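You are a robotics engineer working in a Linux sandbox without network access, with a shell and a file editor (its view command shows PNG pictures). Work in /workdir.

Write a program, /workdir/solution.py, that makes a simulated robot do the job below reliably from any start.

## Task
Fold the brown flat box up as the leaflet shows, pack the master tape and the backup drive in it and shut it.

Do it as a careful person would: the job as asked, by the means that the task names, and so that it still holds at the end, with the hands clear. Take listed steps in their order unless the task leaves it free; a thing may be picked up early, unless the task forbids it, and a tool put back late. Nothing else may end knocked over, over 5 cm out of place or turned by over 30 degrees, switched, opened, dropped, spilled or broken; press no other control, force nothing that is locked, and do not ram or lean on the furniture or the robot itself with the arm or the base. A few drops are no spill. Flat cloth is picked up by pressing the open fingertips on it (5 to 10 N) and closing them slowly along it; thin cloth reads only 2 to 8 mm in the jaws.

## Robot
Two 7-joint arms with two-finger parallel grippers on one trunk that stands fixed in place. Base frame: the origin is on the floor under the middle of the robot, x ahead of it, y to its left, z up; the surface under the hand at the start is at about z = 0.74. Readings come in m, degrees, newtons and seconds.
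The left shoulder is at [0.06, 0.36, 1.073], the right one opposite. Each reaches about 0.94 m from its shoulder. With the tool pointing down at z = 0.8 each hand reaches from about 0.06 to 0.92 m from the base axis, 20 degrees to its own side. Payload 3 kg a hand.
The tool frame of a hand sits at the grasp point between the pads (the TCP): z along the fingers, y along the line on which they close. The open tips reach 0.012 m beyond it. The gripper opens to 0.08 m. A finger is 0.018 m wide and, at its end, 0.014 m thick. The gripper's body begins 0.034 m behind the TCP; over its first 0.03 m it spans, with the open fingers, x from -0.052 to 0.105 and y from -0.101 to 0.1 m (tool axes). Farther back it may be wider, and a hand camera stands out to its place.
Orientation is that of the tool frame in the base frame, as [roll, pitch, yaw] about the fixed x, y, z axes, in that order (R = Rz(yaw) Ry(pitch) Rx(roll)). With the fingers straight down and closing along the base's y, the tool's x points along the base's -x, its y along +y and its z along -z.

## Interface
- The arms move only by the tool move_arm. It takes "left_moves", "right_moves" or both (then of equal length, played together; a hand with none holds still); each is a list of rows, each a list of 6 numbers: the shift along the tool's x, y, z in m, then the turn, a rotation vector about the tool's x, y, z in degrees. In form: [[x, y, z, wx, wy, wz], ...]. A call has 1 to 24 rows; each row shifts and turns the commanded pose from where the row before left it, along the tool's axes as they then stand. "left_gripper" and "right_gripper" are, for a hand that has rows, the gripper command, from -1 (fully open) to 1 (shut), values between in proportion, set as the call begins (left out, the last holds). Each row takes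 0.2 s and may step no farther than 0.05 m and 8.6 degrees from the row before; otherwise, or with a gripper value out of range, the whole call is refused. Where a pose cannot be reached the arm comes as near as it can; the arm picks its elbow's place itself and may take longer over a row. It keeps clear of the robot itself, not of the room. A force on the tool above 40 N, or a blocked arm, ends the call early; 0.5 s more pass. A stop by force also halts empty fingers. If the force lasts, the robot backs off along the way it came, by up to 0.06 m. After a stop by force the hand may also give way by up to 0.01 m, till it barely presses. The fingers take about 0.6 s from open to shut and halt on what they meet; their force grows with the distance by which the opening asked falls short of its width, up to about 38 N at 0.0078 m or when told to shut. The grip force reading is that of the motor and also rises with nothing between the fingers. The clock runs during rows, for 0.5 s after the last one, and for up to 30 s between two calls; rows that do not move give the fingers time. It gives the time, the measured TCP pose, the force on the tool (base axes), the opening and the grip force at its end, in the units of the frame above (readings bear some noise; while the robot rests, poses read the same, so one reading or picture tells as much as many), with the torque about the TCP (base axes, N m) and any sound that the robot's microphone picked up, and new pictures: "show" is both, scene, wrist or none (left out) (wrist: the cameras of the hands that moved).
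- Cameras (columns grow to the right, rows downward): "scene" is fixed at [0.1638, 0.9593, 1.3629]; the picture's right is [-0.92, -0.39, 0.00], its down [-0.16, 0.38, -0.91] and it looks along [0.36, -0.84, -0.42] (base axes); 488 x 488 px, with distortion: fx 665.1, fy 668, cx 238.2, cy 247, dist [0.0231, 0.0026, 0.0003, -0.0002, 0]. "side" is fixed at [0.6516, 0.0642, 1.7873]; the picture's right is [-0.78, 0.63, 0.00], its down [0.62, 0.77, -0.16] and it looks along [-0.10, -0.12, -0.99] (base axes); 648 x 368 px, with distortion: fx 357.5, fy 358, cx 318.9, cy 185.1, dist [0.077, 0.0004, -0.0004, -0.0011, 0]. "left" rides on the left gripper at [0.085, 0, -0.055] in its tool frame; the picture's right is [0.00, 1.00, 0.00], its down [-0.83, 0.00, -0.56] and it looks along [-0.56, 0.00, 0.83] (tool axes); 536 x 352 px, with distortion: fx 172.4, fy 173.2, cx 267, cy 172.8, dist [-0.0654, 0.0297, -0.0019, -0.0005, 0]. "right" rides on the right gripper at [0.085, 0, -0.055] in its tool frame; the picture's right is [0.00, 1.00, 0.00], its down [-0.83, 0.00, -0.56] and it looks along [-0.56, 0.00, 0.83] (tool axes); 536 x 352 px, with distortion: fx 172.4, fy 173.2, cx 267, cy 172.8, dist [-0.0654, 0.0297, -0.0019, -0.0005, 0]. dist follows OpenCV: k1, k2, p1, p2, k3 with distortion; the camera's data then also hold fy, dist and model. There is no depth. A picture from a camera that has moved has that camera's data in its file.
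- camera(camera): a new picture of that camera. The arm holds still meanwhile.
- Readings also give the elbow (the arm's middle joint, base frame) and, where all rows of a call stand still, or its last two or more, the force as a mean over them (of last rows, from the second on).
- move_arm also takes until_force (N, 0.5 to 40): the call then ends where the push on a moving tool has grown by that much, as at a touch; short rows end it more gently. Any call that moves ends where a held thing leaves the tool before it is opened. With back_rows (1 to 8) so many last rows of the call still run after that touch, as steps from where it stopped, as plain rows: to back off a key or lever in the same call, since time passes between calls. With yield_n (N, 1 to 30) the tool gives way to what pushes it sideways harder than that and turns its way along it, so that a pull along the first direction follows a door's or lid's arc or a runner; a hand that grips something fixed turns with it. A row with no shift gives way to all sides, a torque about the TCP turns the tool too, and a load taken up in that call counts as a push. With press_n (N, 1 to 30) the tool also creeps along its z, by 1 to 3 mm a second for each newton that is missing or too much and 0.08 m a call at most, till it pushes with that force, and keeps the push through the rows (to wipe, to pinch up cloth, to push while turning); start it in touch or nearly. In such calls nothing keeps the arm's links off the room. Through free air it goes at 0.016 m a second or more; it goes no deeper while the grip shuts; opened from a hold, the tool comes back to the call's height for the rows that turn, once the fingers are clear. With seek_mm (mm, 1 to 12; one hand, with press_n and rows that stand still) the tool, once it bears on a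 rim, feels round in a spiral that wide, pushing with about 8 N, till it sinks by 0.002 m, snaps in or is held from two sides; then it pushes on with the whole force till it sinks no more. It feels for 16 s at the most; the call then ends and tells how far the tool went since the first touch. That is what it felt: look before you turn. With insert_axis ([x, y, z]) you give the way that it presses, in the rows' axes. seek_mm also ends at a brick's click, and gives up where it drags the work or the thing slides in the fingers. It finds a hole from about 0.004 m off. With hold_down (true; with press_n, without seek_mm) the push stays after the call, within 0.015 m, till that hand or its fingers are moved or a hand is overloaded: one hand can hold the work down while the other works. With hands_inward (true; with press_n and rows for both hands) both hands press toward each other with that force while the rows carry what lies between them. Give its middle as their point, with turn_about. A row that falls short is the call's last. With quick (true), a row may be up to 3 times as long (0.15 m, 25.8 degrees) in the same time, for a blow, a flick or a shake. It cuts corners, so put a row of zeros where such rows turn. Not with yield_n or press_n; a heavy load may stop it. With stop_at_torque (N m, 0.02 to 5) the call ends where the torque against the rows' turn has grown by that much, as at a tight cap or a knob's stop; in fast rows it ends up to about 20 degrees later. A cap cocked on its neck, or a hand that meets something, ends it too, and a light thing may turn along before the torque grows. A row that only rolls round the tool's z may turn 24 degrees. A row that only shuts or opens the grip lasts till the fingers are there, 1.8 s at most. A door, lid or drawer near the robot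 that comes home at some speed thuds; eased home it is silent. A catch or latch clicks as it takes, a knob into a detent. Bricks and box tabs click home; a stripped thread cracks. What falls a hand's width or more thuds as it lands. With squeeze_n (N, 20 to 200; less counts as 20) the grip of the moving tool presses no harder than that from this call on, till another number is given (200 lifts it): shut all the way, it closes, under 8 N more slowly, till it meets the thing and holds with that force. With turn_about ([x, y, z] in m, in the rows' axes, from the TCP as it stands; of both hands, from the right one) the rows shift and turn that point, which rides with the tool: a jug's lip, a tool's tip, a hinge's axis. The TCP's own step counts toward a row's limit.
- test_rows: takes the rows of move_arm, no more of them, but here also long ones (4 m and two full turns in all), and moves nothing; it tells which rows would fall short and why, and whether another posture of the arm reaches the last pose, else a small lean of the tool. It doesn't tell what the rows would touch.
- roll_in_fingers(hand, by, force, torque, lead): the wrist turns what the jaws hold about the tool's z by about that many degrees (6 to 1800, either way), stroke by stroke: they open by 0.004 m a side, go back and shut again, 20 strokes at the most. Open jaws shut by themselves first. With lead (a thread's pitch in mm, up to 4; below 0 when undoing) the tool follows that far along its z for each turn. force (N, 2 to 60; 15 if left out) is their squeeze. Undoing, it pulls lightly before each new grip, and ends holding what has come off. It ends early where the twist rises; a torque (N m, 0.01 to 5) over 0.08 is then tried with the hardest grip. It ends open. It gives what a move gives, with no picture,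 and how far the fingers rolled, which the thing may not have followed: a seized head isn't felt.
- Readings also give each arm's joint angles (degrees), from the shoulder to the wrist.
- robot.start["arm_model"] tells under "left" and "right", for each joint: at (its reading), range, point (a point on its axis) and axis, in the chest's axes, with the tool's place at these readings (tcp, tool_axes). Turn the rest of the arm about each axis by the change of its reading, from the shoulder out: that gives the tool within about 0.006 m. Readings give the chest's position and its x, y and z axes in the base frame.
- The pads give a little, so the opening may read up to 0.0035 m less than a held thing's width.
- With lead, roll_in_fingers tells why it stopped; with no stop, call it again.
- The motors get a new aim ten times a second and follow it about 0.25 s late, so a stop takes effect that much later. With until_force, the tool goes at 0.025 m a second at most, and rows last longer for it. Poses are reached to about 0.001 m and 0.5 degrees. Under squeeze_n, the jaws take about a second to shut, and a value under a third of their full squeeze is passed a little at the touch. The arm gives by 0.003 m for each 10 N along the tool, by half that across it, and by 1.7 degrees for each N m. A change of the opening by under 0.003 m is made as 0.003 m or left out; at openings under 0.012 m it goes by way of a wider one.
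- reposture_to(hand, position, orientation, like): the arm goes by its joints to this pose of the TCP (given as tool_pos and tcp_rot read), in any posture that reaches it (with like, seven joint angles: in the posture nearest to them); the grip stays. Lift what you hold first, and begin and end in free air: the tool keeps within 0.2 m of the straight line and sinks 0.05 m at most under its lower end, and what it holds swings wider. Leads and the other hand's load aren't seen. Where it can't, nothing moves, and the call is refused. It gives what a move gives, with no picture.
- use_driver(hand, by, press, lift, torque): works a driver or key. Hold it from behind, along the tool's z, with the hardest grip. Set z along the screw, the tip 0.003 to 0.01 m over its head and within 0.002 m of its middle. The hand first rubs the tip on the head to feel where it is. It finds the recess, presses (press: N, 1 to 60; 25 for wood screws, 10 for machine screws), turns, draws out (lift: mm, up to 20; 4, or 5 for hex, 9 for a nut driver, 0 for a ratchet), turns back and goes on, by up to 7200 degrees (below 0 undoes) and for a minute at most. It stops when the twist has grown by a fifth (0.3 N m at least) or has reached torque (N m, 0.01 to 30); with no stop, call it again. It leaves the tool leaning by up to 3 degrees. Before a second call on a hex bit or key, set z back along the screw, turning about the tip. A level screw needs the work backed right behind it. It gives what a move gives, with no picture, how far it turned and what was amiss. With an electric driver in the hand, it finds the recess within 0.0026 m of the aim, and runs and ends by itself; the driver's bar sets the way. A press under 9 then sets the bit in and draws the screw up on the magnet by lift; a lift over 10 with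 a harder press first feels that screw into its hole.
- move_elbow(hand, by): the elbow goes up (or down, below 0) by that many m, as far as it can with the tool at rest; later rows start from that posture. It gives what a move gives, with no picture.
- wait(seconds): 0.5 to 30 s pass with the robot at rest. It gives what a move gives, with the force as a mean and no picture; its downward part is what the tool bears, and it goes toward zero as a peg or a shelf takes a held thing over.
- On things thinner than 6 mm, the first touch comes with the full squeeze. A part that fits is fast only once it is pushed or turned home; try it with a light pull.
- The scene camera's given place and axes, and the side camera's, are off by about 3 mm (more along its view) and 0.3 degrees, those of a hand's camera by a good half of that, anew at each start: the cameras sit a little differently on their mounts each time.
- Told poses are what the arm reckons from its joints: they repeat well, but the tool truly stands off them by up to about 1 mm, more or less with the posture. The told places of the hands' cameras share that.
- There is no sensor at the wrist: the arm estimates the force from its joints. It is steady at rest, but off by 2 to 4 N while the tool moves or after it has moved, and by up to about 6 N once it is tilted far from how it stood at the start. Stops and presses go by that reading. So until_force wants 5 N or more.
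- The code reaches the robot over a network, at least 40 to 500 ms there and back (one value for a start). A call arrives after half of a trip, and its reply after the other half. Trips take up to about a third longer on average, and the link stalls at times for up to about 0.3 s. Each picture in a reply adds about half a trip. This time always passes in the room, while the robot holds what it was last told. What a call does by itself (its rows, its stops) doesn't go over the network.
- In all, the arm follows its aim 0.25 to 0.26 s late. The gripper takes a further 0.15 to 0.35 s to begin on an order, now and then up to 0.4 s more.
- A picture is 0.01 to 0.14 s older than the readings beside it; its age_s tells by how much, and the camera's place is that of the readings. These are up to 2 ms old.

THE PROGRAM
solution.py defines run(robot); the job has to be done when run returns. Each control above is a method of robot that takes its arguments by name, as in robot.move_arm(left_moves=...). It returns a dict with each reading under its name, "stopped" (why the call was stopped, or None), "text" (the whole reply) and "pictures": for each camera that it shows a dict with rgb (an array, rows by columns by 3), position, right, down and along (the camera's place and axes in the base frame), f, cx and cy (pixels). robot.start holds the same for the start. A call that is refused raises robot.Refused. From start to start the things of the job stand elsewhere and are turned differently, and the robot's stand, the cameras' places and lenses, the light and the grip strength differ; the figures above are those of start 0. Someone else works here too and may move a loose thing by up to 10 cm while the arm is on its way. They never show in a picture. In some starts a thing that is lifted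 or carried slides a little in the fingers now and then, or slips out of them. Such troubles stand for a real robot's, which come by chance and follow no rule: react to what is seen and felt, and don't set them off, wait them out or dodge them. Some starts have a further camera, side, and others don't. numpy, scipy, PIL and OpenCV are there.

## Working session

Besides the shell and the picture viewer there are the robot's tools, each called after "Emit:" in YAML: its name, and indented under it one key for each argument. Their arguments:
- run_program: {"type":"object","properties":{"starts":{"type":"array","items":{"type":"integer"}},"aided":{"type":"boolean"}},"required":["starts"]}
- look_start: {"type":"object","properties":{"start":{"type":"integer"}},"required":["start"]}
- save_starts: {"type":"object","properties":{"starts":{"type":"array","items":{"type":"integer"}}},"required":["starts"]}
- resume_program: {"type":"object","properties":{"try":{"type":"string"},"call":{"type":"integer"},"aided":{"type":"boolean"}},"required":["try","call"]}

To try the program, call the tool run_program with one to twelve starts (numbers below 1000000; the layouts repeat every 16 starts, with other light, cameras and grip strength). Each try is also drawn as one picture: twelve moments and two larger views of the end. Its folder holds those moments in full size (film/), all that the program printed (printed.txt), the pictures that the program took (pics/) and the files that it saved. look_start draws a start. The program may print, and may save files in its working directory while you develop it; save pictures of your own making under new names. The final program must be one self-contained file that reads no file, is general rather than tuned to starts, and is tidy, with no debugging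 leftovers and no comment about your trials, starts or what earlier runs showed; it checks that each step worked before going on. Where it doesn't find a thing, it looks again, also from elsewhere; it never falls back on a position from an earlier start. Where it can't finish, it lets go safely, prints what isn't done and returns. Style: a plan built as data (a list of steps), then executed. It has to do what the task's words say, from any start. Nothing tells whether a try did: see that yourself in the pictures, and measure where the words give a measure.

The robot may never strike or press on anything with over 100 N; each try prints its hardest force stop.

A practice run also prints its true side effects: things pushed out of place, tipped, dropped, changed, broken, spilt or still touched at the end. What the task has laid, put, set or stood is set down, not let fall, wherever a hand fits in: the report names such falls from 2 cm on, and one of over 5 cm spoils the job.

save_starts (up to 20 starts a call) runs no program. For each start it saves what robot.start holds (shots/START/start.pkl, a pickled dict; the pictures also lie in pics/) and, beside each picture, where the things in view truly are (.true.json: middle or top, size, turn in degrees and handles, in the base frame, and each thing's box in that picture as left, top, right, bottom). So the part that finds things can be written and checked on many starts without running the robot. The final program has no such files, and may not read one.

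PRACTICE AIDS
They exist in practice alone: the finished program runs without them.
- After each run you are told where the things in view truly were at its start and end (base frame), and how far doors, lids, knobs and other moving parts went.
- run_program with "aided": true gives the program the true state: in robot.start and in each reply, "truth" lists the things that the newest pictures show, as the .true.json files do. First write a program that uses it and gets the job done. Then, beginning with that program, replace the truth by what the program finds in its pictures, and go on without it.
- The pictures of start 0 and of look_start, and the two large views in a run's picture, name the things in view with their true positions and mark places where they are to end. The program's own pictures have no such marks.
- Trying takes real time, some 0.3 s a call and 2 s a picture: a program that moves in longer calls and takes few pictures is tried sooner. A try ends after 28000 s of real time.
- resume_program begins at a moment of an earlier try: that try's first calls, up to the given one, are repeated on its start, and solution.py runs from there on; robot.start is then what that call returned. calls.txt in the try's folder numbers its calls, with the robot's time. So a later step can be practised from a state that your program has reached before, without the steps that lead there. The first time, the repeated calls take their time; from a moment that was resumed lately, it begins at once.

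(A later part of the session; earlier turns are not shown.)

```bash
cd /workdir/src; cat 4_arm.py; cat 5_job.py
```

```text
# ---------------------------------------------------------------------------------------- the arms

class Arm:
    """The joints of one arm, for choosing a posture with the elbow raised and a little outward."""

    def __init__(self, start, name):
        model, chest = start['arm_model'][name], vec(*start['chest axes']).T
        origin = vec(*start['chest position'])
        self.side, self.at = -SIDE[name], vec(*model['at'])
        self.least, self.most = vec(*model['range']).T + [[8], [-8]]
        self.least[1] = 8
        self.points = (vec(*model['point']) @ chest.T + origin) * 1000
        self.axes = unit(vec(*model['axis']) @ chest.T)
        self.tool = Pose((chest @ model['tcp'] + origin) * 1000, chest @ vec(*model['tool_axes']).T)

    def forward(self, joints):
        """The tool's pose and the places of the joints."""
        axes, shift, places = np.eye(3), np.zeros(3), []
        for turn, point in zip(rotation(self.axes * (joints - self.at)[:, None]), self.points):
            places.append(axes @ point + shift)
            axes, shift = axes @ turn, shift + axes @ (point - turn @ point)
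        return Pose(axes @ self.tool.p + shift, axes @ self.tool.axes), places

    def swivel(self, places):
        """How far the elbow is swung outward from straight above the line from shoulder to wrist."""
        line, elbow = unit(places[5] - places[0]), places[3] - places[0]
        sideways = unit(np.cross(UP, line))
        return self.side * math.degrees(math.atan2(elbow @ sideways, elbow @ np.cross(line, sideways)))

    def posture(self, pose, wall):
        def misses(joints):
            tool, places = self.forward(joints)
            turn = Rotation.from_matrix(tool.axes.T @ pose.axes).as_rotvec(degrees=True)
            return np.r_[tool.p - pose.p, 3 * turn, (self.swivel(places) - 42) / 10,
                         max(0, wall + 130 - places[3][1]) / 10]

        roll = self.side * (tool_angles(pose.axes, 180 - 90 * self.side)[0] - 180) + 40
        guess = np.clip(vec(20, 20, 20, 120, 0, 50, roll), self.least + 1, self.most - 1)
        return least_squares(misses, guess, bounds=(self.least, self.most), max_nfev=60).x


class Link:
    """The line to the robot, with its last reply and the clicks heard so far."""

    def __init__(self, robot):
        self.robot, self.last, self.clicks = robot, robot.start, 0

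    def call(self, control, **arguments):
        try:
            reply = getattr(self.robot, control)(**arguments)
        except self.robot.Refused as refusal:
            raise Trouble(f'{control} was refused: {refusal}') from refusal
        self.last = {**self.last, **reply}
        self.clicks += sum(line.count('click') for line in reply['text'].splitlines() if 'heard' in line)
        return reply


class Hand:
    """One hand, moved by poses in the robot's frame. `aim` is the pose that it was last sent to."""

    def __init__(self, link, name):
        self.link, self.name = link, name
        self.arm, self.lens = Arm(link.last, name), Lens()
        self.aim = self.pose

    def reading(self, key):
        return self.link.last[f'{self.name}_{key}']

    @property
    def pose(self):
        return Pose(vec(*self.reading('tool_pos')) * 1000,
                    Rotation.from_euler('xyz', self.reading('tcp_rot'), degrees=True).as_matrix())

    @property
    def opening(self):
        return self.reading('grip_width') * 1000

    def view(self):
        picture = self.link.call('camera', camera=self.name)['pictures'][self.name]
        return View(picture, self.lens, self.pose, self.opening)

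    def send(self, rows, jaws=None, **options):
        """One call of move_arm; says whether it was stopped. Only a stop that was asked for is no trouble."""
        options[f'{self.name}_moves'] = [[float(v) for v in row] for row in rows]
        if jaws is not None:
            options[f'{self.name}_gripper'] = float(np.clip(1 - jaws / 40, -1, 1))
        if 'press_n' in options:
            options['insert_axis'] = [float(v) for v in -self.aim.axes[2]]
        stopped = self.link.call('move_arm', **options)['stopped']
        if stopped or 'press_n' in options:
            self.aim = self.pose
        if stopped and 'until_force' not in options:
            raise Trouble(f'the {self.name} hand {stopped}')
        return bool(stopped)

    def go(self, *poses, step=40, turn=7.5, jaws=None, **options):
        """Pass through the poses in rows of at most `step` and `turn`; says whether it stopped at a touch."""
        rows, at = [], self.aim
        for pose in poses:
            a, b = (np.r_[q.p, tool_angles(q.axes, FACING[self.name])] for q in (at, pose))
            count = max(np.linalg.norm((b - a)[:3]) / step, np.linalg.norm((b - a)[3:]) / turn)
            for value in np.linspace(a, b, max(1, math.ceil(count - 1e-6)) + 1)[1:]:
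                to = Pose(value[:3], tool_axes(value[3], value[4:]))
                rows.append(np.r_[at.axes.T @ (to.p - at.p) / 1000,
                                  Rotation.from_matrix(at.axes.T @ to.axes).as_rotvec(degrees=True)])
                at = to
        for first in range(0, len(rows), 24):
            if self.send(rows[first:first + 24], jaws, **options):
                return True
        self.aim = self.pose if 'press_n' in options else at
        if np.linalg.norm(self.pose.p - at.p) > 18:
            self.aim = self.pose
            raise Trouble(f'the {self.name} hand fell short')
        return False

    def move(self, *poses, **options):
        """Go through free air, and make up for what the hand is off at the end."""
        self.go(*poses, **options)
        twist = Rotation.from_matrix(self.pose.axes.T @ self.aim.axes).magnitude()
        if np.linalg.norm(self.pose.p - self.aim.p) > 1.5 or math.degrees(twist) > 1:
            self.aim = self.pose
            self.go(poses[-1])

    def shift(self, by, **options):
        return self.go(Pose(self.aim.p + by, self.aim.axes), **options)

    def fly(self, pose, wall):
        """Go to the pose by the joints, so that the arm arrives in a known posture."""
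        try:
            stopped = self.link.call(
                'reposture_to', hand=self.name, position=(pose.p / 1000).tolist(),
                orientation=Rotation.from_matrix(pose.axes).as_euler('xyz', degrees=True).tolist(),
                like=self.arm.posture(pose, wall).tolist())['stopped']
        except Trouble:
            return self.move(pose)
        self.aim = self.pose if stopped else pose
        if stopped:
            raise Trouble(f'the {self.name} hand {stopped}')

    def stay(self, rows, jaws=None, **options):
        self.send(np.zeros((rows, 6)), jaws, **options)

    def open(self, width):
        """Bring the empty jaws to this width."""
        for _ in range(4):
            if abs(self.opening - width) < 3:
                return
            self.stay(2, width, squeeze_n=200)
        if abs(self.opening - width) >= 3:
            raise Trouble(f'the {self.name} jaws are held up')

    def grasp(self, squeeze):
        """Shut the jaws until they stand still, and give their opening."""
        self.stay(3, 0, squeeze_n=squeeze)
        for _ in range(4):
            before = self.opening
            self.stay(1)
            if before - self.opening < 0.5:
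                break
        return self.opening

    def touch(self, depth=16):
        """Sink until the hand meets something."""
        if not self.shift(-UP * depth, step=3, until_force=6):
            raise Trouble(f'the {self.name} hand met nothing')

    def bear(self, force):
        """Lean on what is under the hand with this force."""
        for _ in range(6):
            missing = force - self.reading('force')[2]
            if abs(missing) < 2.5:
                return
            self.shift(-UP * np.clip(missing / 3.3, -6, 6), step=2)


# ----------------------------------------------------------------------------------- the workplace

SURE = 0.55  # the share of its edges that a view has to bear out for a thing to count as found
SURVEY = [{LEFT: stance((350, 230, 370), 180), RIGHT: stance((350, -230, 370), 180)},
          {LEFT: stance((620, 240, 340), 90), RIGHT: stance((620, -200, 340), 270)},
          {LEFT: stance((520, 330, 340), 140), RIGHT: stance((450, -380, 340), 230)},
          {LEFT: stance((700, 150, 340), 30), RIGHT: stance((700, -150, 340), 330)}]
HOME = {LEFT: stance((480, 340, ALOFT), 90), RIGHT: stance((480, -340, ALOFT), 270)}
WORK_YAWS = range(-115, -54, 5)


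class Job:
    """The two hands, the things and what is known of them."""

    def __init__(self, robot):
        self.link = Link(robot)
        self.hands = {name: Hand(self.link, name) for name in (LEFT, RIGHT)}
        self.box, self.goods = new_box(), {name: new_goods(name) for name in GOODS}
        self.room, self.lane, self.carrying = None, False, False
        self.level(740)

    def level(self, z):
        self.z, self.table = z, Frame(0, 0, 0, z)
        for thing in (self.box, *self.goods.values()):
            thing.state['z'] = z

    def lid_hulls(self):
        """The back wall and the lid, if they stand high."""
        hulls = list(itertools.compress(self.box.hulls(self.box.state), self.box.hanging_on(['back wall'])))
        return hulls if max(hull[:, 2].max() for hull in hulls) > self.z + 70 else []

    def in_box(self, thing):
        x, y, _ = self.box.frame.local(Pose(thing.frame.origin, np.eye(3))).p
        return self.box.state['left side'] > 45 and abs(x) < 80 and abs(y) < 70

    # Getting about

    def rise(self, hand, height=HOVER):
        if hand.aim.p[2] < self.z + height - 2:
            hand.move(raised(hand.aim, self.z + height))

    def travel(self, hand, pose):
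        """Take the hand to a pose in free air, high enough to clear what lies on the way."""
        if np.linalg.norm(hand.aim.p - pose.p) < 25 and np.trace(hand.aim.axes.T @ pose.axes) > 2.98:
            return hand.move(pose) if np.linalg.norm(hand.aim.p - pose.p) > 3 else None
        tight = not self.room or self.lid_hulls()
        tight = tight or self.room.read(self.room.tall, np.linspace(hand.aim.p, pose.p, 12)).min() < 170
        height = ALOFT if tight else HOVER
        self.rise(hand, height)
        hand.fly(raised(pose, max(pose.p[2], self.z + height)), self.room.wall if self.room else -650)
        if hand.aim.p[2] > pose.p[2] + 1:
            hand.move(pose)

    def go_home(self, name):
        self.travel(self.hands[name], self.table(HOME[name]))

    def stage(self, poses):
        """Bring these hands to these poses in the box's frame, and a hand that has none out of the way."""
        poses = {name: self.box.frame(pose) for name, pose in poses.items()}
        for name in self.hands:
            rival = OTHER[name]
            way = np.linspace(self.hands[rival].aim.p, poses[rival].p, 12) if rival in poses else np.inf
            if name not in poses or np.linalg.norm(np.atleast_2d(way - self.hands[name].aim.p)[:, :2], axis=1).min() < 185:
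                self.go_home(name)
        for name, pose in poses.items():
            self.travel(self.hands[name], pose)
        return [self.hands[name] for name in poses]

    def let_go(self):
        """Put down what is carried, open the jaws and draw both hands back."""
        for hand in self.hands.values():
            hand.aim = hand.pose
            with suppress(Trouble):
                if self.carrying and hand.name == LEFT:
                    hand.touch(hand.aim.p[2] - self.z)
            with suppress(Trouble):
                if hand.aim.p[2] < self.z + HOVER - 10:
                    hand.shift(UP * 4, step=2, jaws=hand.opening + 12, squeeze_n=200)
                    hand.shift(-hand.aim.axes[:, 2] * 50, step=10)
        self.carrying = False
        for name in self.hands:
            with suppress(Trouble):
                self.go_home(name)

    # Looking

    def believe(self, thing, views, creases=None, radius=120, turn=24):
        """Take over what the views show of a thing, if they show it well."""
        inside = thing is not self.box and self.in_box(thing)
        thing.state['z'] = self.z + 3 * inside
        state, share = recognise(thing, views, creases, radius, turn, CARD if inside else TABLE)
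        if share > SURE:
            thing.state = state
        return share > SURE

    def survey(self, things, creases=None, rounds=1):
        """Look at the table from high up, from more and more places, until these things are found."""
        views = []
        for count, poses in enumerate(SURVEY, 1):
            for name, pose in poses.items():
                self.travel(self.hands[name], self.table(pose))
            views += [hand.view() for hand in self.hands.values()]
            if count >= rounds and all(self.believe(t, views, creases, 900, 180) for t in things):
                return views
            if count > rounds:
                views = views[2:]
        raise Trouble('not found: ' + ', '.join(thing.name for thing in things))

    def look(self, *hands, creases=None):
        """Find the box, and the angles of these creases, from where the hands are, or else from high up."""
        if not self.believe(self.box, [hand.view() for hand in hands], creases):
            self.survey([self.box], creases)
            return False
        return True

    def approach(self, poses):
        """Stage the hands, and look until the box is seen to be where they expect it."""
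        for _ in range(4):
            before, hands = self.box.place, self.stage(poses)
            if self.look(hands[0]) and np.linalg.norm((self.box.place - before) * (1, 1, 3)) < 25:
                return (self.box.frame, *hands)
        raise Trouble('the box does not stay where it is')

    # Finding room

    def best_place(self, needs, near):
        """The place that has room for the first of these needs, and for as many of the next as may be."""
        places = np.r_[[near], self.room.places(WORK_YAWS)]
        margins = np.array([self.room.margins(n, places).min(1) for n in needs[:6]])
        if margins[0, 0] > min(0, margins[0].max() - 8) and abs(wrap(near[2] + 85)) < 36:
            return near
        lasting = np.clip(np.minimum.accumulate(margins[:, 1:]), -10, 20)
        way = np.linalg.norm(places[1:, :2] - near[:2], axis=1) + 3 * abs(places[1:, 2] + 90)
        return places[1:][(3 * np.minimum(margins[0, 1:], 15) + lasting.sum(0) / 2 - way / 30).argmax()]

    def make_room(self, needs):
        """Slide the box to where there is room for the work ahead."""
        loose = [thing for thing in self.goods.values() if not self.in_box(thing)]
        self.room.mind(low=footprint([thing.hulls(thing.state)[0] for thing in loose], 15))
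        for _ in range(6):
            goal = self.best_place(needs, self.box.place)
            if np.array_equal(goal, self.box.place):
                return
            self.slide(goal, packed=len(loose) < len(self.goods))
        raise Trouble('the box does not get to a place with room')

    def slide(self, goal, packed):
        """Move the box: by a side wall if it is packed, or else by two fingertips pressed on its base."""
        way, _ = self.room.route(Needs((), outline(self.box, self.box.state), [(0, 30)]), self.box.place, goal)
        grips = [(name, side_grip(SIDE[name], -38, 30, 25)) if packed else (name, stance((0, 40, 3), facing))
                 for facing in (-90, 90) for name in self.hands]
        name, grip = max(grips, key=lambda g: min(self.room.margins(Needs([g]), way).min(), 30) - g[1].axes[1, 0])
        frame, hand = self.approach({name: raised(grip, HOVER)})
        if np.linalg.norm(self.box.place[:2] - way[0, :2]) > 60:
            return
        if packed:
            clamp(hand, frame(grip))
        else:
            land(hand, frame(grip), 80, 13)
        poses = [raised(Frame(*place, self.z)(grip), hand.aim.p[2]) for place in way]
        hand.go(*poses, step=8, turn=2, **({} if packed else {'press_n': 13}))
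        hand.open(44 if packed else 80)
        self.box.state.update(zip(('x', 'y', 'yaw'), way[-1]))
        self.rise(hand)
        self.look(hand)


def side_grip(side, y, lean=22, height=17):
    """The jaws astride a side wall, the wrist leaning towards the nearer end of the box."""
    return stance((86.5 * side, y, height), 90 * np.sign(y), (0, lean * np.sign(y)))


def clamp(hand, pose):
    hand.open(44)
    hand.move(raised(pose, max(hand.aim.p[2], pose.p[2])), pose)
    if not 0.8 < hand.grasp(200) < 7:
        raise Trouble(f'the {hand.name} hand has no wall in its jaws')


def land(hand, pose, opening, force):
    """Put the fingertips down at a pose and lean on them."""
    hand.open(opening)
    hand.move(raised(pose, hand.aim.p[2]), raised(pose, pose.p[2] + 8))
    hand.touch()
    hand.bear(force)
```

```bash
cd /workdir/src; cat 6_act.py
```

```text
# ----------------------------------------------------------------------------------------- actions

class Action:
    """Something to do. It names the poses that take the most room and the angles that it is to leave."""
    stances = ()    # pairs of a hand and a pose in the box's frame
    feet = ()       # points of the box's frame that need the table under them
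    goal = {}       # crease: (least, most)
    finished = False

    def done(self, job):
        if self.goal:
            return all(least <= job.box.state[name] <= most for name, (least, most) in self.goal.items())
        return self.finished


class Survey(Action):
    """Find the blank, the goods, the table's edge and everything that has to be kept clear of."""

    def run(self, job):
        things = [job.box, *job.goods.values()]
        for hand in job.hands.values():
            hand.open(80)
            job.rise(hand, ALOFT + 40)
        for thing in things:
            thing.state.update(x=550, y=0)
        views = job.survey(things, rounds=2)
        spread = {'x': 10, 'y': 10, 'yaw': 5, 'z': 20}
        job.box.state = fit(job.box, job.box.state, views, spread, job.box.hanging_on(['base']), (6, 3, 2))
        job.level(job.box.state['z'])
        shoulders = {name: hand.arm.points[0] - UP * job.z for name, hand in job.hands.items()}
        job.room = Room(views, job.box, job.goods.values(), shoulders)
        self.finished = True


class FeelTable(Action):
    """Touch the blank to learn the table's height."""

    def run(self, job):
        grips = [(name, stance((0, 40, 3), facing)) for facing in (-90, 90) for name in job.hands]
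        name, grip = max(grips, key=lambda g: job.room.margin(Needs([g]), job.box.place))
        frame, hand = job.approach({name: raised(grip, HOVER)})
        land(hand, frame(grip), 80, 12)
        job.level(hand.pose.p[2] - TIP[2] - 2.7)
        job.rise(hand)
        self.finished = True


class Calibrate(Action):
    """See the flat blank from two opposite sides, to learn how a hand's camera sits on its mount."""

    def __init__(self, hand):
        self.hand = hand
        self.stances = [(hand, stance((0, -20, 150), -90)), (hand, stance((0, 110, 150), 90))]

    def run(self, job):
        box, views = job.box, []
        for _, pose in self.stances:
            _, hand = job.approach({self.hand: pose})
            views.append(hand.view())
        everything = box.hanging_on(['base'])
        hand.lens.mount = np.zeros(6)
        state = fit(box, box.state, views, {'x': 10, 'y': 10, 'yaw': 5}, everything, (8, 5, 3, 2), lens=hand.lens)
        self.finished = min(support(box, state, [view], everything).mean() for view in views) > SURE
        if self.finished:
            box.state = state
        else:
            hand.lens.mount = np.zeros(6)


class PanelAction(Action):
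    """Work on one panel whose parent lies flat, at the place `along` its crease."""

    def __init__(self, hand, name, along, goal):
        self.hand, self.name, self.along, self.goal = hand, name, along, {name: goal}
        self.panel = PANELS[name]
        self.out = heading(self.panel.out)
        self.depth = (np.array(self.panel.outline) @ self.out[:2]).max() - self.panel.hinge

    def spot(self, beyond, z):
        return self.out * (self.panel.hinge + beyond) + abs(heading(self.panel.out + 90)) * self.along + UP * z

    def toe(self, beyond, z, lean=15):
        return stance(self.spot(beyond, z), self.panel.out, self.out * lean, TOE)

    def viewpoint(self):
        return raised(self.toe(self.depth + 6, 7), HOVER)


class Pry(PanelAction):
    """Lift the edge of a flat panel off the table, so that a finger fits under it.

    One finger stands on the parent, the other one's pad squeezes the edge, and the hand rolls over
    the standing finger.
    """

    def __init__(self, hand, name, along, least=16, strokes=(8, 8, 8, 6)):
        super().__init__(hand, name, along, (least, 180))
        self.strokes = strokes
        facing = -90 if self.panel.out in (0, 180) else 90 - 90 * SIDE[hand]
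        self.start = stance(self.spot(self.depth - 35, 1.5), facing, self.out * 2.4)
        rolled = stance(self.spot(self.depth - 45, 20), facing, self.out * -28)
        self.view = front_view() if name == 'inner wall' else self.viewpoint()
        self.stances = [(hand, self.start), (hand, rolled), (hand, self.view)]
        self.feet = [self.spot(self.depth - 65, 0)[:2], (0, 30)]

    def run(self, job):
        frame, hand = job.approach({self.hand: raised(self.start, HOVER)})
        hand.open(80)
        start = frame(self.start)
        hand.move(raised(start, hand.aim.p[2]), raised(start, start.p[2] + 10))
        hand.touch(18)
        inner = -np.sign(self.start.axes[:, 1] @ self.out)  # the standing finger's side, in the tool's y
        with suppress(Trouble):
            hand.send([[0, inner * 0.002, 0, 0, 0, 0]] * 2, 75, squeeze_n=20)
            hand.send([[0, 0, 0, inner * 1.7, 0, 0]] + [[0] * 6] * 5, press_n=21)
            for count, angle in enumerate(self.strokes):
                rolls = [0.1, 0.1] + [angle / 4] * 4 if count == 0 else [angle / 3] * 3
                hand.send([[0, 0, 0, inner * roll, 0, 0] for roll in rolls], 0, squeeze_n=20, press_n=21,
                          turn_about=[0, float(inner * (hand.opening / 2 + 4) / 1000), 0.012])
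                if hand.reading('grip_force') < 3:
                    break
        with suppress(Trouble):
            hand.shift(-inner * hand.aim.axes[:, 1] * 3 + UP * 10, step=5, jaws=hand.opening + 3)
        away = frame.axes @ self.out
        hand.go(Pose(hand.aim.p + away * 12 + UP * 10, hand.aim.axes),
                Pose(hand.aim.p + away * 16 + UP * 70, hand.aim.axes), step=15)
        job.stage({self.hand: self.view})
        job.look(hand, creases={self.name: (0, 60)})


class Crease(PanelAction):
    """Fold a pried panel far beyond its angle, so that it springs back to about that.

    The other hand holds the parent down at `hold`, with its camera towards `hold_facing`.
    """

    def __init__(self, hand, name, along, goal, peak, hold, hold_facing, press=0):
        super().__init__(hand, name, along, goal)
        self.peak, self.press = peak, press
        self.hold = stance((*hold, 3), hold_facing, heading(hold_facing) * 12, HEEL)
        self.stances = [(hand, self.toe(self.depth + 6, 7)), (hand, self.arc(peak)), (OTHER[hand], self.hold)]
        self.feet = [self.spot(-30, 0)[:2], self.hold.p[:2]]

    def arc(self, angle):
        radius = self.depth - np.interp(angle, (100, 125), (9, 7))
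        return self.toe(radius * cos(angle) + 1.5 * sin(angle), 1.5 + radius * sin(angle) - 1.5 * cos(angle),
                        np.interp(angle, (100, 160), (15, 2)))

    def run(self, job):
        frame, hand, holder = job.approach({self.hand: self.viewpoint(), OTHER[self.hand]: raised(self.hold, HOVER)})
        depth, clear = self.depth, min(75, 0.56 * self.peak - 18)
        hand.open(0)
        land(holder, frame(self.hold), 80, 23)
        hand.move(frame(self.viewpoint()), frame(self.toe(depth + 6, 7)))
        path = [self.toe(depth - 3, 7), self.toe(0.73 * depth, 0.68 * depth - 8)]
        path += [self.arc(angle) for angle in [*np.arange(50, self.peak - 5, 15), self.peak]]
        hand.go(*map(frame, path), step=7)
        if self.press:
            hand.stay(10, press_n=self.press)
        path = [self.arc(angle) for angle in [*np.arange(self.peak - 15, clear, -15), clear]]
        hand.go(*map(frame, path + [self.toe(depth * cos(clear) + 8, depth + 14)]), step=8)
        hand.move(frame(self.viewpoint()))
        job.rise(holder)
        job.look(hand, creases={self.name: (0, 125)})
        if 45 < job.box.state[self.name] < self.goal[self.name][0]:
            self.peak = min(self.peak + 6, 174)


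class TurnEar(Action):
    """Swing an ear into the box, beyond square, while the other hand holds its side wall upright."""

    def __init__(self, side, end):
        self.name, self.side = f'{side} {end} ear', SIDE[side]
        self.end, self.hand = (-1, side) if end == 'front' else (1, OTHER[side])
        self.goal = {self.name: (72, 110)}
        self.grip = side_grip(self.side, -42 * self.end)
        self.view = stance((60 * self.side, 135 * self.end, HOVER), 90 * self.end)
        self.stances = [(self.hand, self.push(-50, 10)), (self.hand, self.push(168)), (self.hand, self.view),
                        (OTHER[self.hand], self.grip)]
        self.feet = [(0, 10)]

    def push(self, angle, gap=0, z=24):
        radius, back = 34 - 2 * self.end, 1.5 + 14.5 * abs(cos(angle)) + 9 * abs(sin(angle)) + gap
        x, y = 86.5 - radius * sin(angle) + back * cos(angle), 73 + radius * cos(angle) + back * sin(angle)
        return stance((x * self.side, y * self.end, z), 90 * self.end, (0, 10 * self.end))

    def run(self, job):
        waiting = raised(side_grip(self.side, -75 * self.end), HOVER)
        frame, hand, holder = job.approach({self.hand: self.view, OTHER[self.hand]: waiting})
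        hand.open(0)
        clamp(holder, frame(self.grip))
        hand.move(frame(self.push(-50, 10, 80)), frame(self.push(-50, 10)))
        hand.go(*[frame(self.push(angle)) for angle in (-50, -25, 0, 22, 45, 68, 90, 112, 135, 168)], step=8)
        hand.go(*[frame(self.push(angle)) for angle in (135, 112, 90, 75)], frame(self.push(75, z=75)), step=12)
        hand.move(frame(self.view))
        holder.open(44)
        holder.move(frame(raised(self.grip, 80)), frame(waiting))
        job.look(hand, creases={self.name: (0, 130)})


def front_view():
    return stance((45, -125, HOVER), 0)


class FrontAction(Action):
    """Work on the front wall with the right hand's outer finger, while the left hand holds the box."""
    grip = side_grip(-1, 42)

    @staticmethod
    def finger(y, z, lean, opening=62):
        return stance((45, y, z), 0, (0, -lean), (0, opening / 2, 12))

    def begin(self, job):
        frame, hand, holder = job.approach({RIGHT: front_view(), LEFT: raised(self.grip, HOVER)})
        hand.open(62)
        clamp(holder, frame(self.grip))
        return frame, hand, holder


class RollFront(FrontAction):
    """Raise the front wall and bend the inner wall over, so that the jaws can straddle the two."""
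    goal = {'front wall': (12, 65), 'inner wall': (65, 115)}
    feet = [(0, -10)]

    def __init__(self):
        self.stances = [(RIGHT, self.finger(-176, 10, 25)), (RIGHT, self.bend(20, 180)), (LEFT, self.grip)]

    def bend(self, wall, inner):
        """The finger on the inner wall, with the front wall and the inner wall at these slopes."""
        y = -76.5 - 49.5 * cos(wall) - 31 * cos(inner) - 1.5 * sin(inner)
        z = 1.5 + 49.5 * sin(wall) + 31 * sin(inner) - 1.5 * cos(inner)
        return self.finger(y, z, np.interp(inner, (70, 140, 180), (28, 22, 0)))

    def run(self, job):
        frame, hand, holder = self.begin(job)
        hand.move(frame(self.finger(-176, HOVER - 30, 25)), frame(self.finger(-176, 10, 25)))
        slopes = ((0, 50), (0, 68), (3, 85), (15, 102), (30, 118), (45, 132), (58, 143), (45, 140), (32, 146),
                  (24, 162), (20, 174), (18, 184))
        hand.go(frame(self.finger(-158, 10, 28)), *[frame(self.bend(*s)) for s in slopes], step=5, turn=4)
        slopes = ((20, 165), (22, 145), (23, 125), (23, 105), (20, 85))
        hand.go(*[frame(self.bend(*s)) for s in slopes], frame(self.finger(-140, 85, 25)), step=8)
        hand.move(frame(front_view()))
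        holder.open(44)
        job.rise(holder)
        job.look(hand, creases={'front wall': (0, 50), 'inner wall': (20, 110)})


class LockFront(FrontAction):
    """Pinch the inner wall down over the ears and press the wall's top until the tabs click home."""
    goal = {'front wall': (84, 95), 'wall top': (75, 100)}
    feet = [(-50, -80), (45, -73)]
    thumb = stance((-50, -73, 52), 180, (-15, 0))

    def __init__(self):
        self.stances = [(RIGHT, self.finger(-146, 12, 30)), (RIGHT, self.wall(86, 40)), (LEFT, self.grip),
                        (LEFT, self.thumb)]

    def wall(self, angle, lean, opening=62, radius=36):
        return self.finger(-76.5 - radius * cos(angle) - 1.5 * sin(angle),
                           1.5 + radius * sin(angle) - 1.5 * cos(angle), lean, opening)

    def run(self, job):
        frame, hand, holder = self.begin(job)
        hand.move(frame(self.finger(-146, HOVER - 30, 30)), frame(self.finger(-146, 10, 30)))
        path = [self.finger(-120, 10, 30)] + [self.wall(*a) for a in ((27, 30), (40, 33), (55, 36), (70, 38), (86, 40))]
        hand.go(*map(frame, path), step=7)
        for lean, opening, radius in ((40, 40, 36), (18, 33, 32), (4, 26, 27), (0, 18, 22), (0, 12, 17)):
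            hand.go(frame(self.wall(87, lean, opening, radius)), step=4, turn=4)
            hand.stay(2, opening)
        hand.go(frame(stance((45, -73, 19), 0)), step=3, jaws=0, squeeze_n=20)
        hand.stay(4)
        holder.open(44)
        job.rise(holder, 110)
        holder.move(frame(stance((-150, 0, 110), 180, (-15, 0))), jaws=0)
        land(holder, frame(self.thumb), 0, 30)
        clicks = job.link.clicks
        for _ in range(6):
            hand.stay(4, 13.5)
            holder.bear(33)
            hand.stay(5, 0, squeeze_n=20)
            if job.link.clicks >= clicks + 2:
                break
        hand.stay(4, 13.5)
        holder.move(frame(raised(self.thumb, 90)), frame(stance((-150, 0, HOVER), 180)))
        hand.open(30)
        hand.move(raised(hand.aim, job.z + 90), frame(front_view()))
        job.box.state.update({'front wall': 89, 'wall top': 88, 'inner wall': 92})
        job.look(hand, creases={'front wall': (45, 90)})
        if job.box.state['front wall'] < 84:
            job.box.state['wall top'] = 35


def on_lid(wall, lid, along, off):
    """The y and z of a point that lies `along` the lid and `off` its inner face, at these two angles."""
    slope = wall + lid
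    return (76.5 + 43 * cos(wall) + along * cos(slope) - off * sin(slope),
            1.5 + 43 * sin(wall) + along * sin(slope) + off * cos(slope))


LID_VIEW = stance((-150, 60, 260), 180)


class RaiseLid(Action):
    """Take the lid by its left wing and swing the back wall upright. Both spring back half way."""
    goal = {'back wall': (30, 65), 'lid': (10, 50)}
    feet = [(0, 10), (0, 190)]
    grip = side_grip(1, -38, 30, 25)

    def __init__(self):
        self.stances = [(LEFT, self.wing(0, 0)), (LEFT, self.wing(88, 17)), (RIGHT, self.grip)]

    @staticmethod
    def wing(wall, lid):
        return stance((-80.5, *on_lid(wall, lid, 70, 20)), 90, (0, -0.48 * (wall + lid)), (0, 0, 0))

    def run(self, job):
        now = job.box.state['back wall'], job.box.state['lid']
        waiting = Pose(self.wing(*now).p - self.wing(*now).axes[:, 2] * 110, self.wing(*now).axes)
        frame, hand, holder = job.approach({LEFT: waiting, RIGHT: raised(self.grip, HOVER)})
        hand.open(36)
        clamp(holder, frame(self.grip))
        hand.move(frame(waiting), frame(self.wing(*now)))
        if not 0.8 < hand.grasp(20) < 7:
            raise Trouble('the wing is not in the jaws')
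        path = [a for a in ((2, 10), (5, 22), (10, 35), (18, 45), (30, 47)) if sum(a) > sum(now)]
        path += [(45, 45), (58, 38), (70, 30), (80, 23), (88, 17), (75, 29), (60, 44), (45, 60), (46, 48), (47, 38)]
        hand.go(*[frame(self.wing(*a)) for a in path], step=12)
        job.box.state.update({'back wall': 42, 'lid': 26})
        hand.open(36)
        hand.shift(-hand.aim.axes[:, 2] * 60 - frame.axes[:, 0] * 8, step=15)
        hand.shift(-frame.axes[:, 0] * 60)
        holder.open(44)
        job.rise(holder)
        job.stage({LEFT: LID_VIEW})
        job.look(hand, creases={'back wall': (25, 55), 'lid': (10, 45)})


class Carry(Action):
    """Take one of the goods somewhere with the left hand."""

    def __init__(self, name):
        self.name, self.size = name, GOODS[name]

    def needs(self, thing, grip):
        return Needs([(LEFT, grip)], outline(thing, {}))

    def take(self, job):
        """Grasp the thing across its width, where the fingers have most room; gives the grip."""
        thing, hand, width = job.goods[self.name], job.hands[LEFT], self.size.width
        others = [other.hulls(other.state)[0] for other in job.goods.values() if other is not thing]
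        job.room.mind(low=footprint(others), tall=footprint(job.lid_hulls()))
        job.go_home(RIGHT)
        for _ in range(4):
            before = thing.place
            grips = [stance((x, 0, 4), facing) for facing in (0, 180) for x in (0, -10, 10, -18, 18)]
            grip = max(grips, key=lambda g: np.minimum(job.room.margins(Needs([(LEFT, g)]), thing.place[None]),
                                                       (0, 20, 0, 40)).sum() - abs(g.p[0]) / 3)
            job.travel(hand, thing.frame(raised(grip, HOVER)))
            hand.open(80)
            if not job.believe(thing, [hand.view()], turn=30):
                job.survey([thing])
            elif np.linalg.norm((thing.place - before) * (1, 1, 1)) < 12:
                break
        else:
            raise Trouble(f'the {self.name} does not stay where it is')
        hand.open(width + (7 if job.in_box(thing) else 14))
        hand.move(thing.frame(raised(grip, HOVER)), thing.frame(raised(grip, grip.p[2] + 24)))
        if hand.go(thing.frame(grip), step=4, until_force=7) and hand.pose.p[2] > job.z + grip.p[2] + 7:
            raise Trouble(f'a finger came down on something beside the {self.name}')
        if abs(hand.grasp(30) - width) > 4:
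            raise Trouble(f'the {self.name} is not in the jaws')
        job.carrying = True
        return grip

    def bring(self, job, grip, goal, floor):
        """Carry the thing low over the table, or just over the box's wall, and set it down on `floor`."""
        thing, hand = job.goods[self.name], job.hands[LEFT]
        way, _ = job.room.route(self.needs(thing, grip), thing.place, goal, (0.1, 1, 1, 1))
        way = np.r_[[thing.place], way]
        walled = job.box.state['left side'] > 45
        heights = np.interp(np.linalg.norm(way[:, :2] - job.box.place[:2], axis=1), (190, 230), (LOW + 24 * walled, LOW))
        poses = [Frame(*place, job.z + height)(grip) for place, height in zip(way, heights)]
        try:
            hand.move(*poses, raised(poses[-1], job.z + floor + grip.p[2] + 8), step=25, turn=6)
        finally:
            job.carrying = hand.opening > self.size.width - 6
            thing.state.update(zip(('x', 'y', 'yaw'), min(way, key=lambda p: np.linalg.norm(p[:2] - hand.pose.p[:2]))))
        if not job.carrying:
            raise Trouble(f'the {self.name} slipped out')
        hand.shift(-UP * 11, step=3, until_force=6)
        hand.stay(4, self.size.width + 7, squeeze_n=200)
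        job.carrying = False

    def check(self, job):
        thing, hand = job.goods[self.name], job.hands[LEFT]
        job.rise(hand)
        hand.open(80)
        if not job.believe(thing, [hand.view()], radius=40):
            job.survey([thing])


class Clear(Carry):
    """Move one of the goods out of the lane in which the box is going to be folded."""

    def done(self, job):
        thing = job.goods[self.name]
        return not (job.lane & footprint(thing.hulls(thing.state))).any()

    def run(self, job):
        thing, grip = job.goods[self.name], self.take(job)
        others = [other.hulls(other.state)[0] for other in job.goods.values() if other is not thing]
        job.room.mind(low=footprint(others, 10) | job.lane)
        places = job.room.places(range(0, 360, 30))
        ring = outline(thing, {})
        margins = job.room.margins(Needs([(LEFT, grip)], ring, ring), places).min(1)
        way = np.linalg.norm(places[:, :2] - thing.place[:2], axis=1)
        goal = places[(np.minimum(margins, 20) - way / 50 - 4 * abs(cos(places[:, 2]))).argmax()]
        job.room.mind(low=footprint(others))
        self.bring(job, grip, goal, 0)
        self.check(job)


class Pack(Carry):
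    """Lay one of the goods on the base at `x`; then push it on to `rest` to make room for the other."""
    feet = [(-75, -60), (75, -60), (0, 60)]

    def __init__(self, name, x, rest):
        super().__init__(name)
        self.x, self.rest = x, rest
        self.stances = [(LEFT, stance((x, 0, 7), -90))]

    def done(self, job):
        thing = job.goods[self.name]
        corners = (thing.hulls(thing.state)[0] - job.box.frame.origin) @ job.box.frame.axes
        return (abs(corners[:, :2] - (0, 2)) < (77, 63)).all() and abs(corners[:, 0].mean() - self.rest) < 7

    def run(self, job):
        thing, hand = job.goods[self.name], job.hands[LEFT]
        job.approach({LEFT: LID_VIEW})
        grip = self.take(job)
        frame = job.box.frame
        facing = tool_angles(grip.axes, 90)[0]
        self.bring(job, grip, vec(*frame(stance((self.x, 0, 0), 0)).p[:2], job.box.state['yaw'] - 90 - facing), 3)
        if self.rest != self.x:
            start, end = (x + self.size.width / 2 + 14.5 for x in (self.x + 6, self.rest))
            job.rise(hand, 75)
            hand.open(0)
            hand.move(frame(stance((start, 0, 63), -90)), frame(stance((start, 0, 8), -90)))
            hand.go(*[frame(stance((x, 0, 8), -90)) for x in (end, end + 6)], step=5)
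            thing.state.update(zip('xy', frame(stance((self.rest, 0, 0), 0)).p))
        self.check(job)


class Shut(Action):
    """Push the back wall up and the lid over, tuck the flap in behind the front wall and press the lid home.

    The left fingers stand behind the back wall and the hand's body bows over onto the lid. The right
    fingers stop the box from sliding, and then tuck the flap.
    """
    goal = {'back wall': (85, 95), 'lid': (86, 96)}
    feet = [(-75, -60), (75, -60), (0, 60)]

    def __init__(self):
        self.stances = [(LEFT, self.behind(42, 10, 28, 85)), (LEFT, self.behind(90, 41, -27)),
                        (RIGHT, self.before(-110, 80)), (RIGHT, self.before(-90, 30))]

    @staticmethod
    def behind(wall, reach, lean, gap=0):
        y, z = on_lid(wall, 0, 0, 0)
        return stance((0, y + 2 + gap, z), 90, (0, lean), (-9, 0, 12 - reach))

    @staticmethod
    def before(y, z):
        return stance((0, y, z), -90, (0, -38), TOE)

    def run(self, job):
        job.approach({LEFT: LID_VIEW})
        wall, lid = job.box.state['back wall'], job.box.state['lid']
        gap = max(25, on_lid(wall, lid, 143, 0)[0] - on_lid(wall, 0, 0, 0)[0] + 35)
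        start = self.behind(wall, 10, 28, gap)
        frame, stop, hand = job.approach({RIGHT: raised(self.before(-110, 80), HOVER), LEFT: raised(start, 240)})
        stop.open(60)
        hand.open(0)
        stop.move(frame(self.before(-90, 80)), frame(self.before(-90, 30)))
        stop.go(frame(self.before(-78.5, 30)), step=4)
        hand.move(frame(raised(start, 240)), frame(start), step=25)
        hand.go(frame(self.behind(wall, 10, 28, 10)), step=15)
        path = ((wall + 5, 10, 28), (58, 10, 26), (70, 12, 20), (85, 15, 5, -1), (90, 20, 0, -2), (90, 32, -15, -3))
        hand.go(*[frame(self.behind(*a)) for a in path if a[0] > wall], step=5, turn=3)
        stop.go(frame(self.before(-96, 30)), frame(self.before(-96, 72)), step=10)
        stop.go(*[frame(self.before(*a)) for a in ((-82, 72), (-76, 67.5), (-69, 63.5), (-62.5, 62.5))], step=3)
        hand.go(frame(self.behind(90, 35.5, -19.5, -3)), step=2, turn=1)
        stop.go(frame(self.before(-85, 66)), frame(self.before(-110, 80)), step=6)
        hand.go(frame(self.behind(90, 40.5, -26.3, -3)), step=2, turn=1.5)
        hand.go(*[frame(self.behind(*a)) for a in ((90, 35, -19, -3), (90, 30, -12, 6), (90, 20, 0, 30))], step=4)
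        job.box.state.update({'back wall': 90, 'lid': 90, 'flap': 88})
        job.stage({LEFT: LID_VIEW})
        job.look(hand, creases={'back wall': (45, 90), 'lid': (30, 90)})
```

```bash
cd /workdir/src; cat 7_plan.py; cat dev.py
```

```text
# ---------------------------------------------------------------------------------------- the plan

# A step is tried up to `tries` times. If it `follows` on the step before, that one is done again
# whenever its result has been lost.
Step = namedtuple('Step', 'title action follows tries', defaults=(False, 4))


class MarkLane(Action):
    """Mark the strip of the table that the folding will take, and the blank's way there."""

    def __init__(self, plan):
        self.plan = plan

    def run(self, job):
        job.room.mind()
        goal = job.best_place(needs_of([s for s in self.plan if s.action.stances]), job.box.place)
        way, _ = job.room.route(Needs((), outline(job.box, job.box.state), [(0, 30)]), job.box.place, goal)
        states = [{**job.box.state, 'x': x, 'y': y, 'yaw': yaw} for x, y, yaw in way]
        job.lane = footprint([np.concatenate(job.box.hulls(state)) for state in states], 30)
        job.lane |= abs(GRID[..., 1] - goal[1]) < 200
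        self.finished = True


def make_plan():
    plan = [Step('look over the table', Survey()), Step('feel the height of the table', FeelTable())]
    plan += [Step('choose where to fold', MarkLane(plan))]
    plan += [Step(f'move the {name} out of the way', Clear(name), tries=5) for name in GOODS]
    plan += [Step(f'calibrate the {hand} camera', Calibrate(hand)) for hand in (LEFT, RIGHT)]
    for hand in (LEFT, RIGHT):
        name, x = f'{hand} side', -58 * SIDE[hand]
        plan += [Step(f'pry up the {name}', Pry(hand, name, 0), tries=7),
                 Step(f'fold up the {name}', Crease(hand, name, -25, (85, 106), 163, (x, 22), 90 + 90 * SIDE[hand]), True)]
    plan += [Step(f'turn in the {side} {end} ear', TurnEar(side, end))
             for side in (LEFT, RIGHT) for end in ('front', 'back')]
    plan += [Step('pry up the inner wall', Pry(RIGHT, 'inner wall', 0, least=26), tries=7),
             Step('raise the front wall', RollFront(), True),
             Step('lock the inner wall in its slots', LockFront(), True)]
    for hand in (LEFT, RIGHT):
        name, x = f'{hand} wing', -55 * SIDE[hand]
        plan += [Step(f'pry up the {name}', Pry(hand, name, 185, strokes=(8, 8, 8)), tries=7),
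                 Step(f'fold up the {name}', Crease(hand, name, 190, (87, 106), 165, (x, 190), 90 + 90 * SIDE[hand], 14), True)]
    plan += [Step('pry up the flap', Pry(LEFT, 'flap', 0, strokes=(8, 8, 8)), tries=7),
             Step('fold up the flap', Crease(LEFT, 'flap', -40, (48, 72), 118, (0, 105), -90), True),
             Step('raise the back wall', RaiseLid()),
             Step('pack the master tape', Pack('master tape', -26, -44), tries=5),
             Step('pack the backup drive', Pack('backup drive', 31, 31), tries=5),
             Step('shut the lid', Shut())]
    return plan


def needs_of(steps, box=new_box()):
    """The room that each of these steps takes, with the box as the steps before it leave it."""
    angles, needs = dict(box.state), []
    for step in steps:
        needs.append(Needs(step.action.stances, outline(box, angles), step.action.feet))
        angles.update({name: min(least + 8, most) for name, (least, most) in step.action.goal.items()})
    return needs


def execute(job, plan):
    """Do the steps in their order, each until it is seen to have worked; gives those that are left."""
    tries, index = Counter(), 0
    while index < len(plan):
        step = plan[index]
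        if step.action.done(job):
            index += 1
            continue
        if step.follows and not plan[index - 1].action.done(job):
            index -= 1
            continue
        if tries[index] == step.tries:
            break
        tries[index] += 1
        print(step.title)
        try:
            if step.action.stances:
                job.make_room(needs_of([s for s in plan[index:] if s.action.stances], job.box))
            step.action.run(job)
        except Trouble as trouble:
            print(f'  {trouble}')
            job.let_go()
            with suppress(Trouble):
                if job.room:
                    job.survey([job.box], {name: (0, 110) for name in step.action.goal})
    return plan[index:]


def run(robot):
    job, left = Job(robot), make_plan()
    try:
        left = execute(job, left)
    finally:
        job.let_go()
        print('not done: ' + '; '.join(step.title for step in left) if left else 'the box is packed and shut')

# ======================================================================== practice hooks
import pickle, time, traceback
np.set_printoptions(precision=1, suppress=True, linewidth=220)
LOG = open('log.txt', 'w'); D = type('D', (), dict(n=0, truth={}, job=None, looks=[], t0=time.time()))
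def log(*a): print(D.n, *a, file=LOG, flush=True)
_print = print
def print(*a, **k):
    if 'file' in k: return _print(*a, **k)
    log('##', *a, '[%.0fs]' % D.job.link.last['time_s'] if D.job else ''); _print(*a) if str(a[0]).startswith(('not done', 'the box is', '  ')) else None
ABBR = {'right side':'RS','left side':'LS','right back ear':'RBE','left back ear':'LBE','right front ear':'RFE','left front ear':'LFE','back wall':'BW','lid':'LID','flap':'LF','right wing':'RW','left wing':'LW','front wall':'FW','wall top':'WT','inner wall':'IW'}
def truth_of(ts):
    o = {}
    for t in ts:
        n = t['name']
        if n == 'brown flat box' or n in GOODS:
            o.setdefault('box' if n[1] == 'r' else n, {}).update(x=t['centre'][0]*1000, y=t['centre'][1]*1000, yaw=t['yaw'], tilt=t['tilt'], cz=t['centre'][2]*1000)
        elif 'now' in t:
            k = n[15:].replace('lid wing', 'wing').replace('lid flap', 'flap')
            if k in ABBR: o.setdefault('box', {})[k] = t['now']
    return o
_call = Link.call
def call(self, control, **kw):
    D.n += 1
    try: r = _call(self, control, **kw)
    except Trouble as e: log('  REFUSED', str(e)[:200]); raise
    if control == 'camera':
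        for k, v in truth_of(r.get('truth', [])).items(): D.truth.setdefault(k, {}).update(v)
    if r.get('stopped') and 'until_force' not in kw: log('  STOP', r['stopped'][:110])
    for l in r['text'].split('\n'):
        if 'heard' in l: log('  SND', l[:80])
    if control == 'reposture_to' and VERBOSE: log('  fly', kw['hand'], vec(*kw['position'])*1000, vec(*r[kw['hand']+'_joint angles']).round(), vec(*r[kw['hand']+'_elbow'])*1000)
    if control == 'move_arm':
        y = r['right_elbow'][1]*1000
        if D.job and D.job.room and y < D.job.room.wall+95: log('  ELBOW', y)
    return r
Link.call = call
_init = Job.__init__
def init(self, robot):
    if 'arm_model' not in robot.start: robot.start['arm_model'] = AM['arm_model']
    _init(self, robot); D.job = self
Job.__init__ = init
_rec = recognise
def recognise(thing, views, creases=None, radius=120, turn=24, ground=TABLE):
    t0 = time.time(); s, q = _rec(thing, views, creases, radius, turn, ground); T = dict(D.truth.get(thing.name, {})); o = []
    if 'x' in T:
        dy = wrap(s['yaw']-T['yaw']) if thing.name == 'box' else wrap(2*(s['yaw']-T['yaw']))/2
        o += ['err', vec(s['x']-T['x'], s['y']-T['y'], dy), 't%g' % T['tilt'] if T['tilt'] else '']
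    o += ['%s %.0f/%.0f' % (ABBR[k], s[k], T.get(k, -99)) for k in ABBR if k in s and (k in (creases or {}) or abs(s[k]-T.get(k, s[k])) > 7)]
    log('  see', thing.name[:6], len(views), vec(s['x'], s['y'], wrap(s['yaw'])).round(), 'q%.2f' % q, *o, '%.1fs' % (time.time()-t0) if time.time()-t0 > 4 else '')
    if SAVE:
        pickle.dump(dict(n=D.n, name=thing.name, state=dict(thing.state), creases=creases, radius=radius, turn=turn, ground=ground, truth=T, got=s, q=q,
                         views=[(v.raw, v.lens.mount.copy(), v.lens.table_colour) for v in views]), open('look_%04d_%s.pkl' % (D.n, thing.name[:3]), 'wb'))
    if CHEAT and 'x' in T and len(views) == 1:
        s = {**s, **{k: v for k, v in T.items() if k in s and k != 'yaw'}, 'yaw': s['yaw']-dy}; q = 1
    return s, q
_vinit = View.__init__
def vinit(self, picture, lens, tool, opening):
    _vinit(self, picture, lens, tool, opening)
    self.raw = ({**picture, 'rgb': cv2.imencode('.png', np.asarray(picture['rgb']))[1]}, tuple(tool), opening)
View.__init__ = vinit
_best = Job.best_place
def best_place(self, needs, near):
    g = _best(self, needs, near)
    if not np.array_equal(g, near): log('  place', near, self.room.margins(needs[0], near[None])[0], '->', g, self.room.margins(needs[0], g[None])[0], vec(*[self.room.margin(n, g) for n in needs[1:6]]).round())
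    return g
Job.best_place = best_place
def st(h, tag='', at=TIP):
    p = D.job.box.frame.local(h.pose); log('  ', tag, h.name[0], p.p+p.axes@at, 'F', D.job.box.frame.axes.T@h.reading('force'), 'w%.1f' % h.opening)
def peek(h, tag='', keys=None):
    h.link.call('camera', camera=h.name); T = D.truth['box']
    log('  peek', tag, '%d %d %g' % (T['x'], T['y'], T['yaw']), *['%s=%.0f' % (ABBR[k], T[k]) for k in ABBR if k in T and (ABBR[k] in keys if keys else abs(T[k]) > .5)])
def snapshot(job, index):
    pickle.dump(dict(n=D.n, index=index, box=job.box.state, goods={k: t.state for k, t in job.goods.items()}, z=job.z, lane=np.packbits(job.lane) if job.lane is not False else None,
                     room=job.room and dict(edge=job.room.edge, wall=job.room.wall, shoulders=job.room.shoulders, fixed_low=np.packbits(job.room.fixed_low), fixed_tall=np.packbits(job.room.fixed_tall)),
                     lens={k: (h.lens.mount, h.lens.table_colour) for k, h in job.hands.items()}, aim={k: tuple(h.aim) for k, h in job.hands.items()}, AM=job.link.robot.start.get('arm_model')), open('snap_%04d.pkl' % D.n, 'wb'))
def restore(job, S):
    un = lambda b: np.unpackbits(b)[:GRID[..., 0].size].reshape(GRID.shape[:2]) > 0
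    job.level(S['z']); job.box.state = S['box']; D.n = S['n']
    for k, s in S['goods'].items(): job.goods[k].state = s
    if S['lane'] is not None: job.lane = un(S['lane'])
    job.room = Room.__new__(Room); job.room.__dict__.update(S['room']); job.room.fixed_low = un(S['room']['fixed_low']); job.room.fixed_tall = un(S['room']['fixed_tall']); job.room.mind()
    for k, h in job.hands.items(): h.lens.mount, h.lens.table_colour = S['lens'][k]; h.aim = Pose(*S['aim'][k])
class Halt(BaseException): pass
def run(robot):
    global AM
    S = pickle.loads(RESUME) if RESUME else None
    if S: AM = {'arm_model': S['AM']}
    job, plan = Job(robot), make_plan(); first = 0
    if S: restore(job, S); first = S['index']
    for i, s in enumerate(plan):
        def wrapd(s=s, i=i, f=s.action.run):
            def g(job):
                if i > LAST: raise Halt
                snapshot(job, i); f(job); log('  ->', s.title, 'OK' if s.action.done(job) else 'NOT OK')
                if i == 0: log('  room edge %.0f wall %.0f z %.1f' % (job.room.edge, job.room.wall, job.z))
                if i == 1: log('  z %.1f' % job.z)
                if isinstance(s.action, Calibrate): log('  mount', job.hands[s.action.hand].lens.mount*(1, 1, 1, 10, 10, 10))
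            return g
        s.action.run = wrapd()
    if NOFIX:
        def lg(self): raise Halt
        Job.let_go = lg
    try:
        left = execute(job, plan[first:LAST+1]); snapshot(job, LAST+1-len(left))
        if LAST >= len(plan)-1 or left: job.let_go()
        print('not done: '+left[0].title if left else 'the box is done')
    except Halt: log('halt')
    except Exception: log(traceback.format_exc()); _print('crash')
    log('real %.0fs' % (time.time()-D.t0))
```

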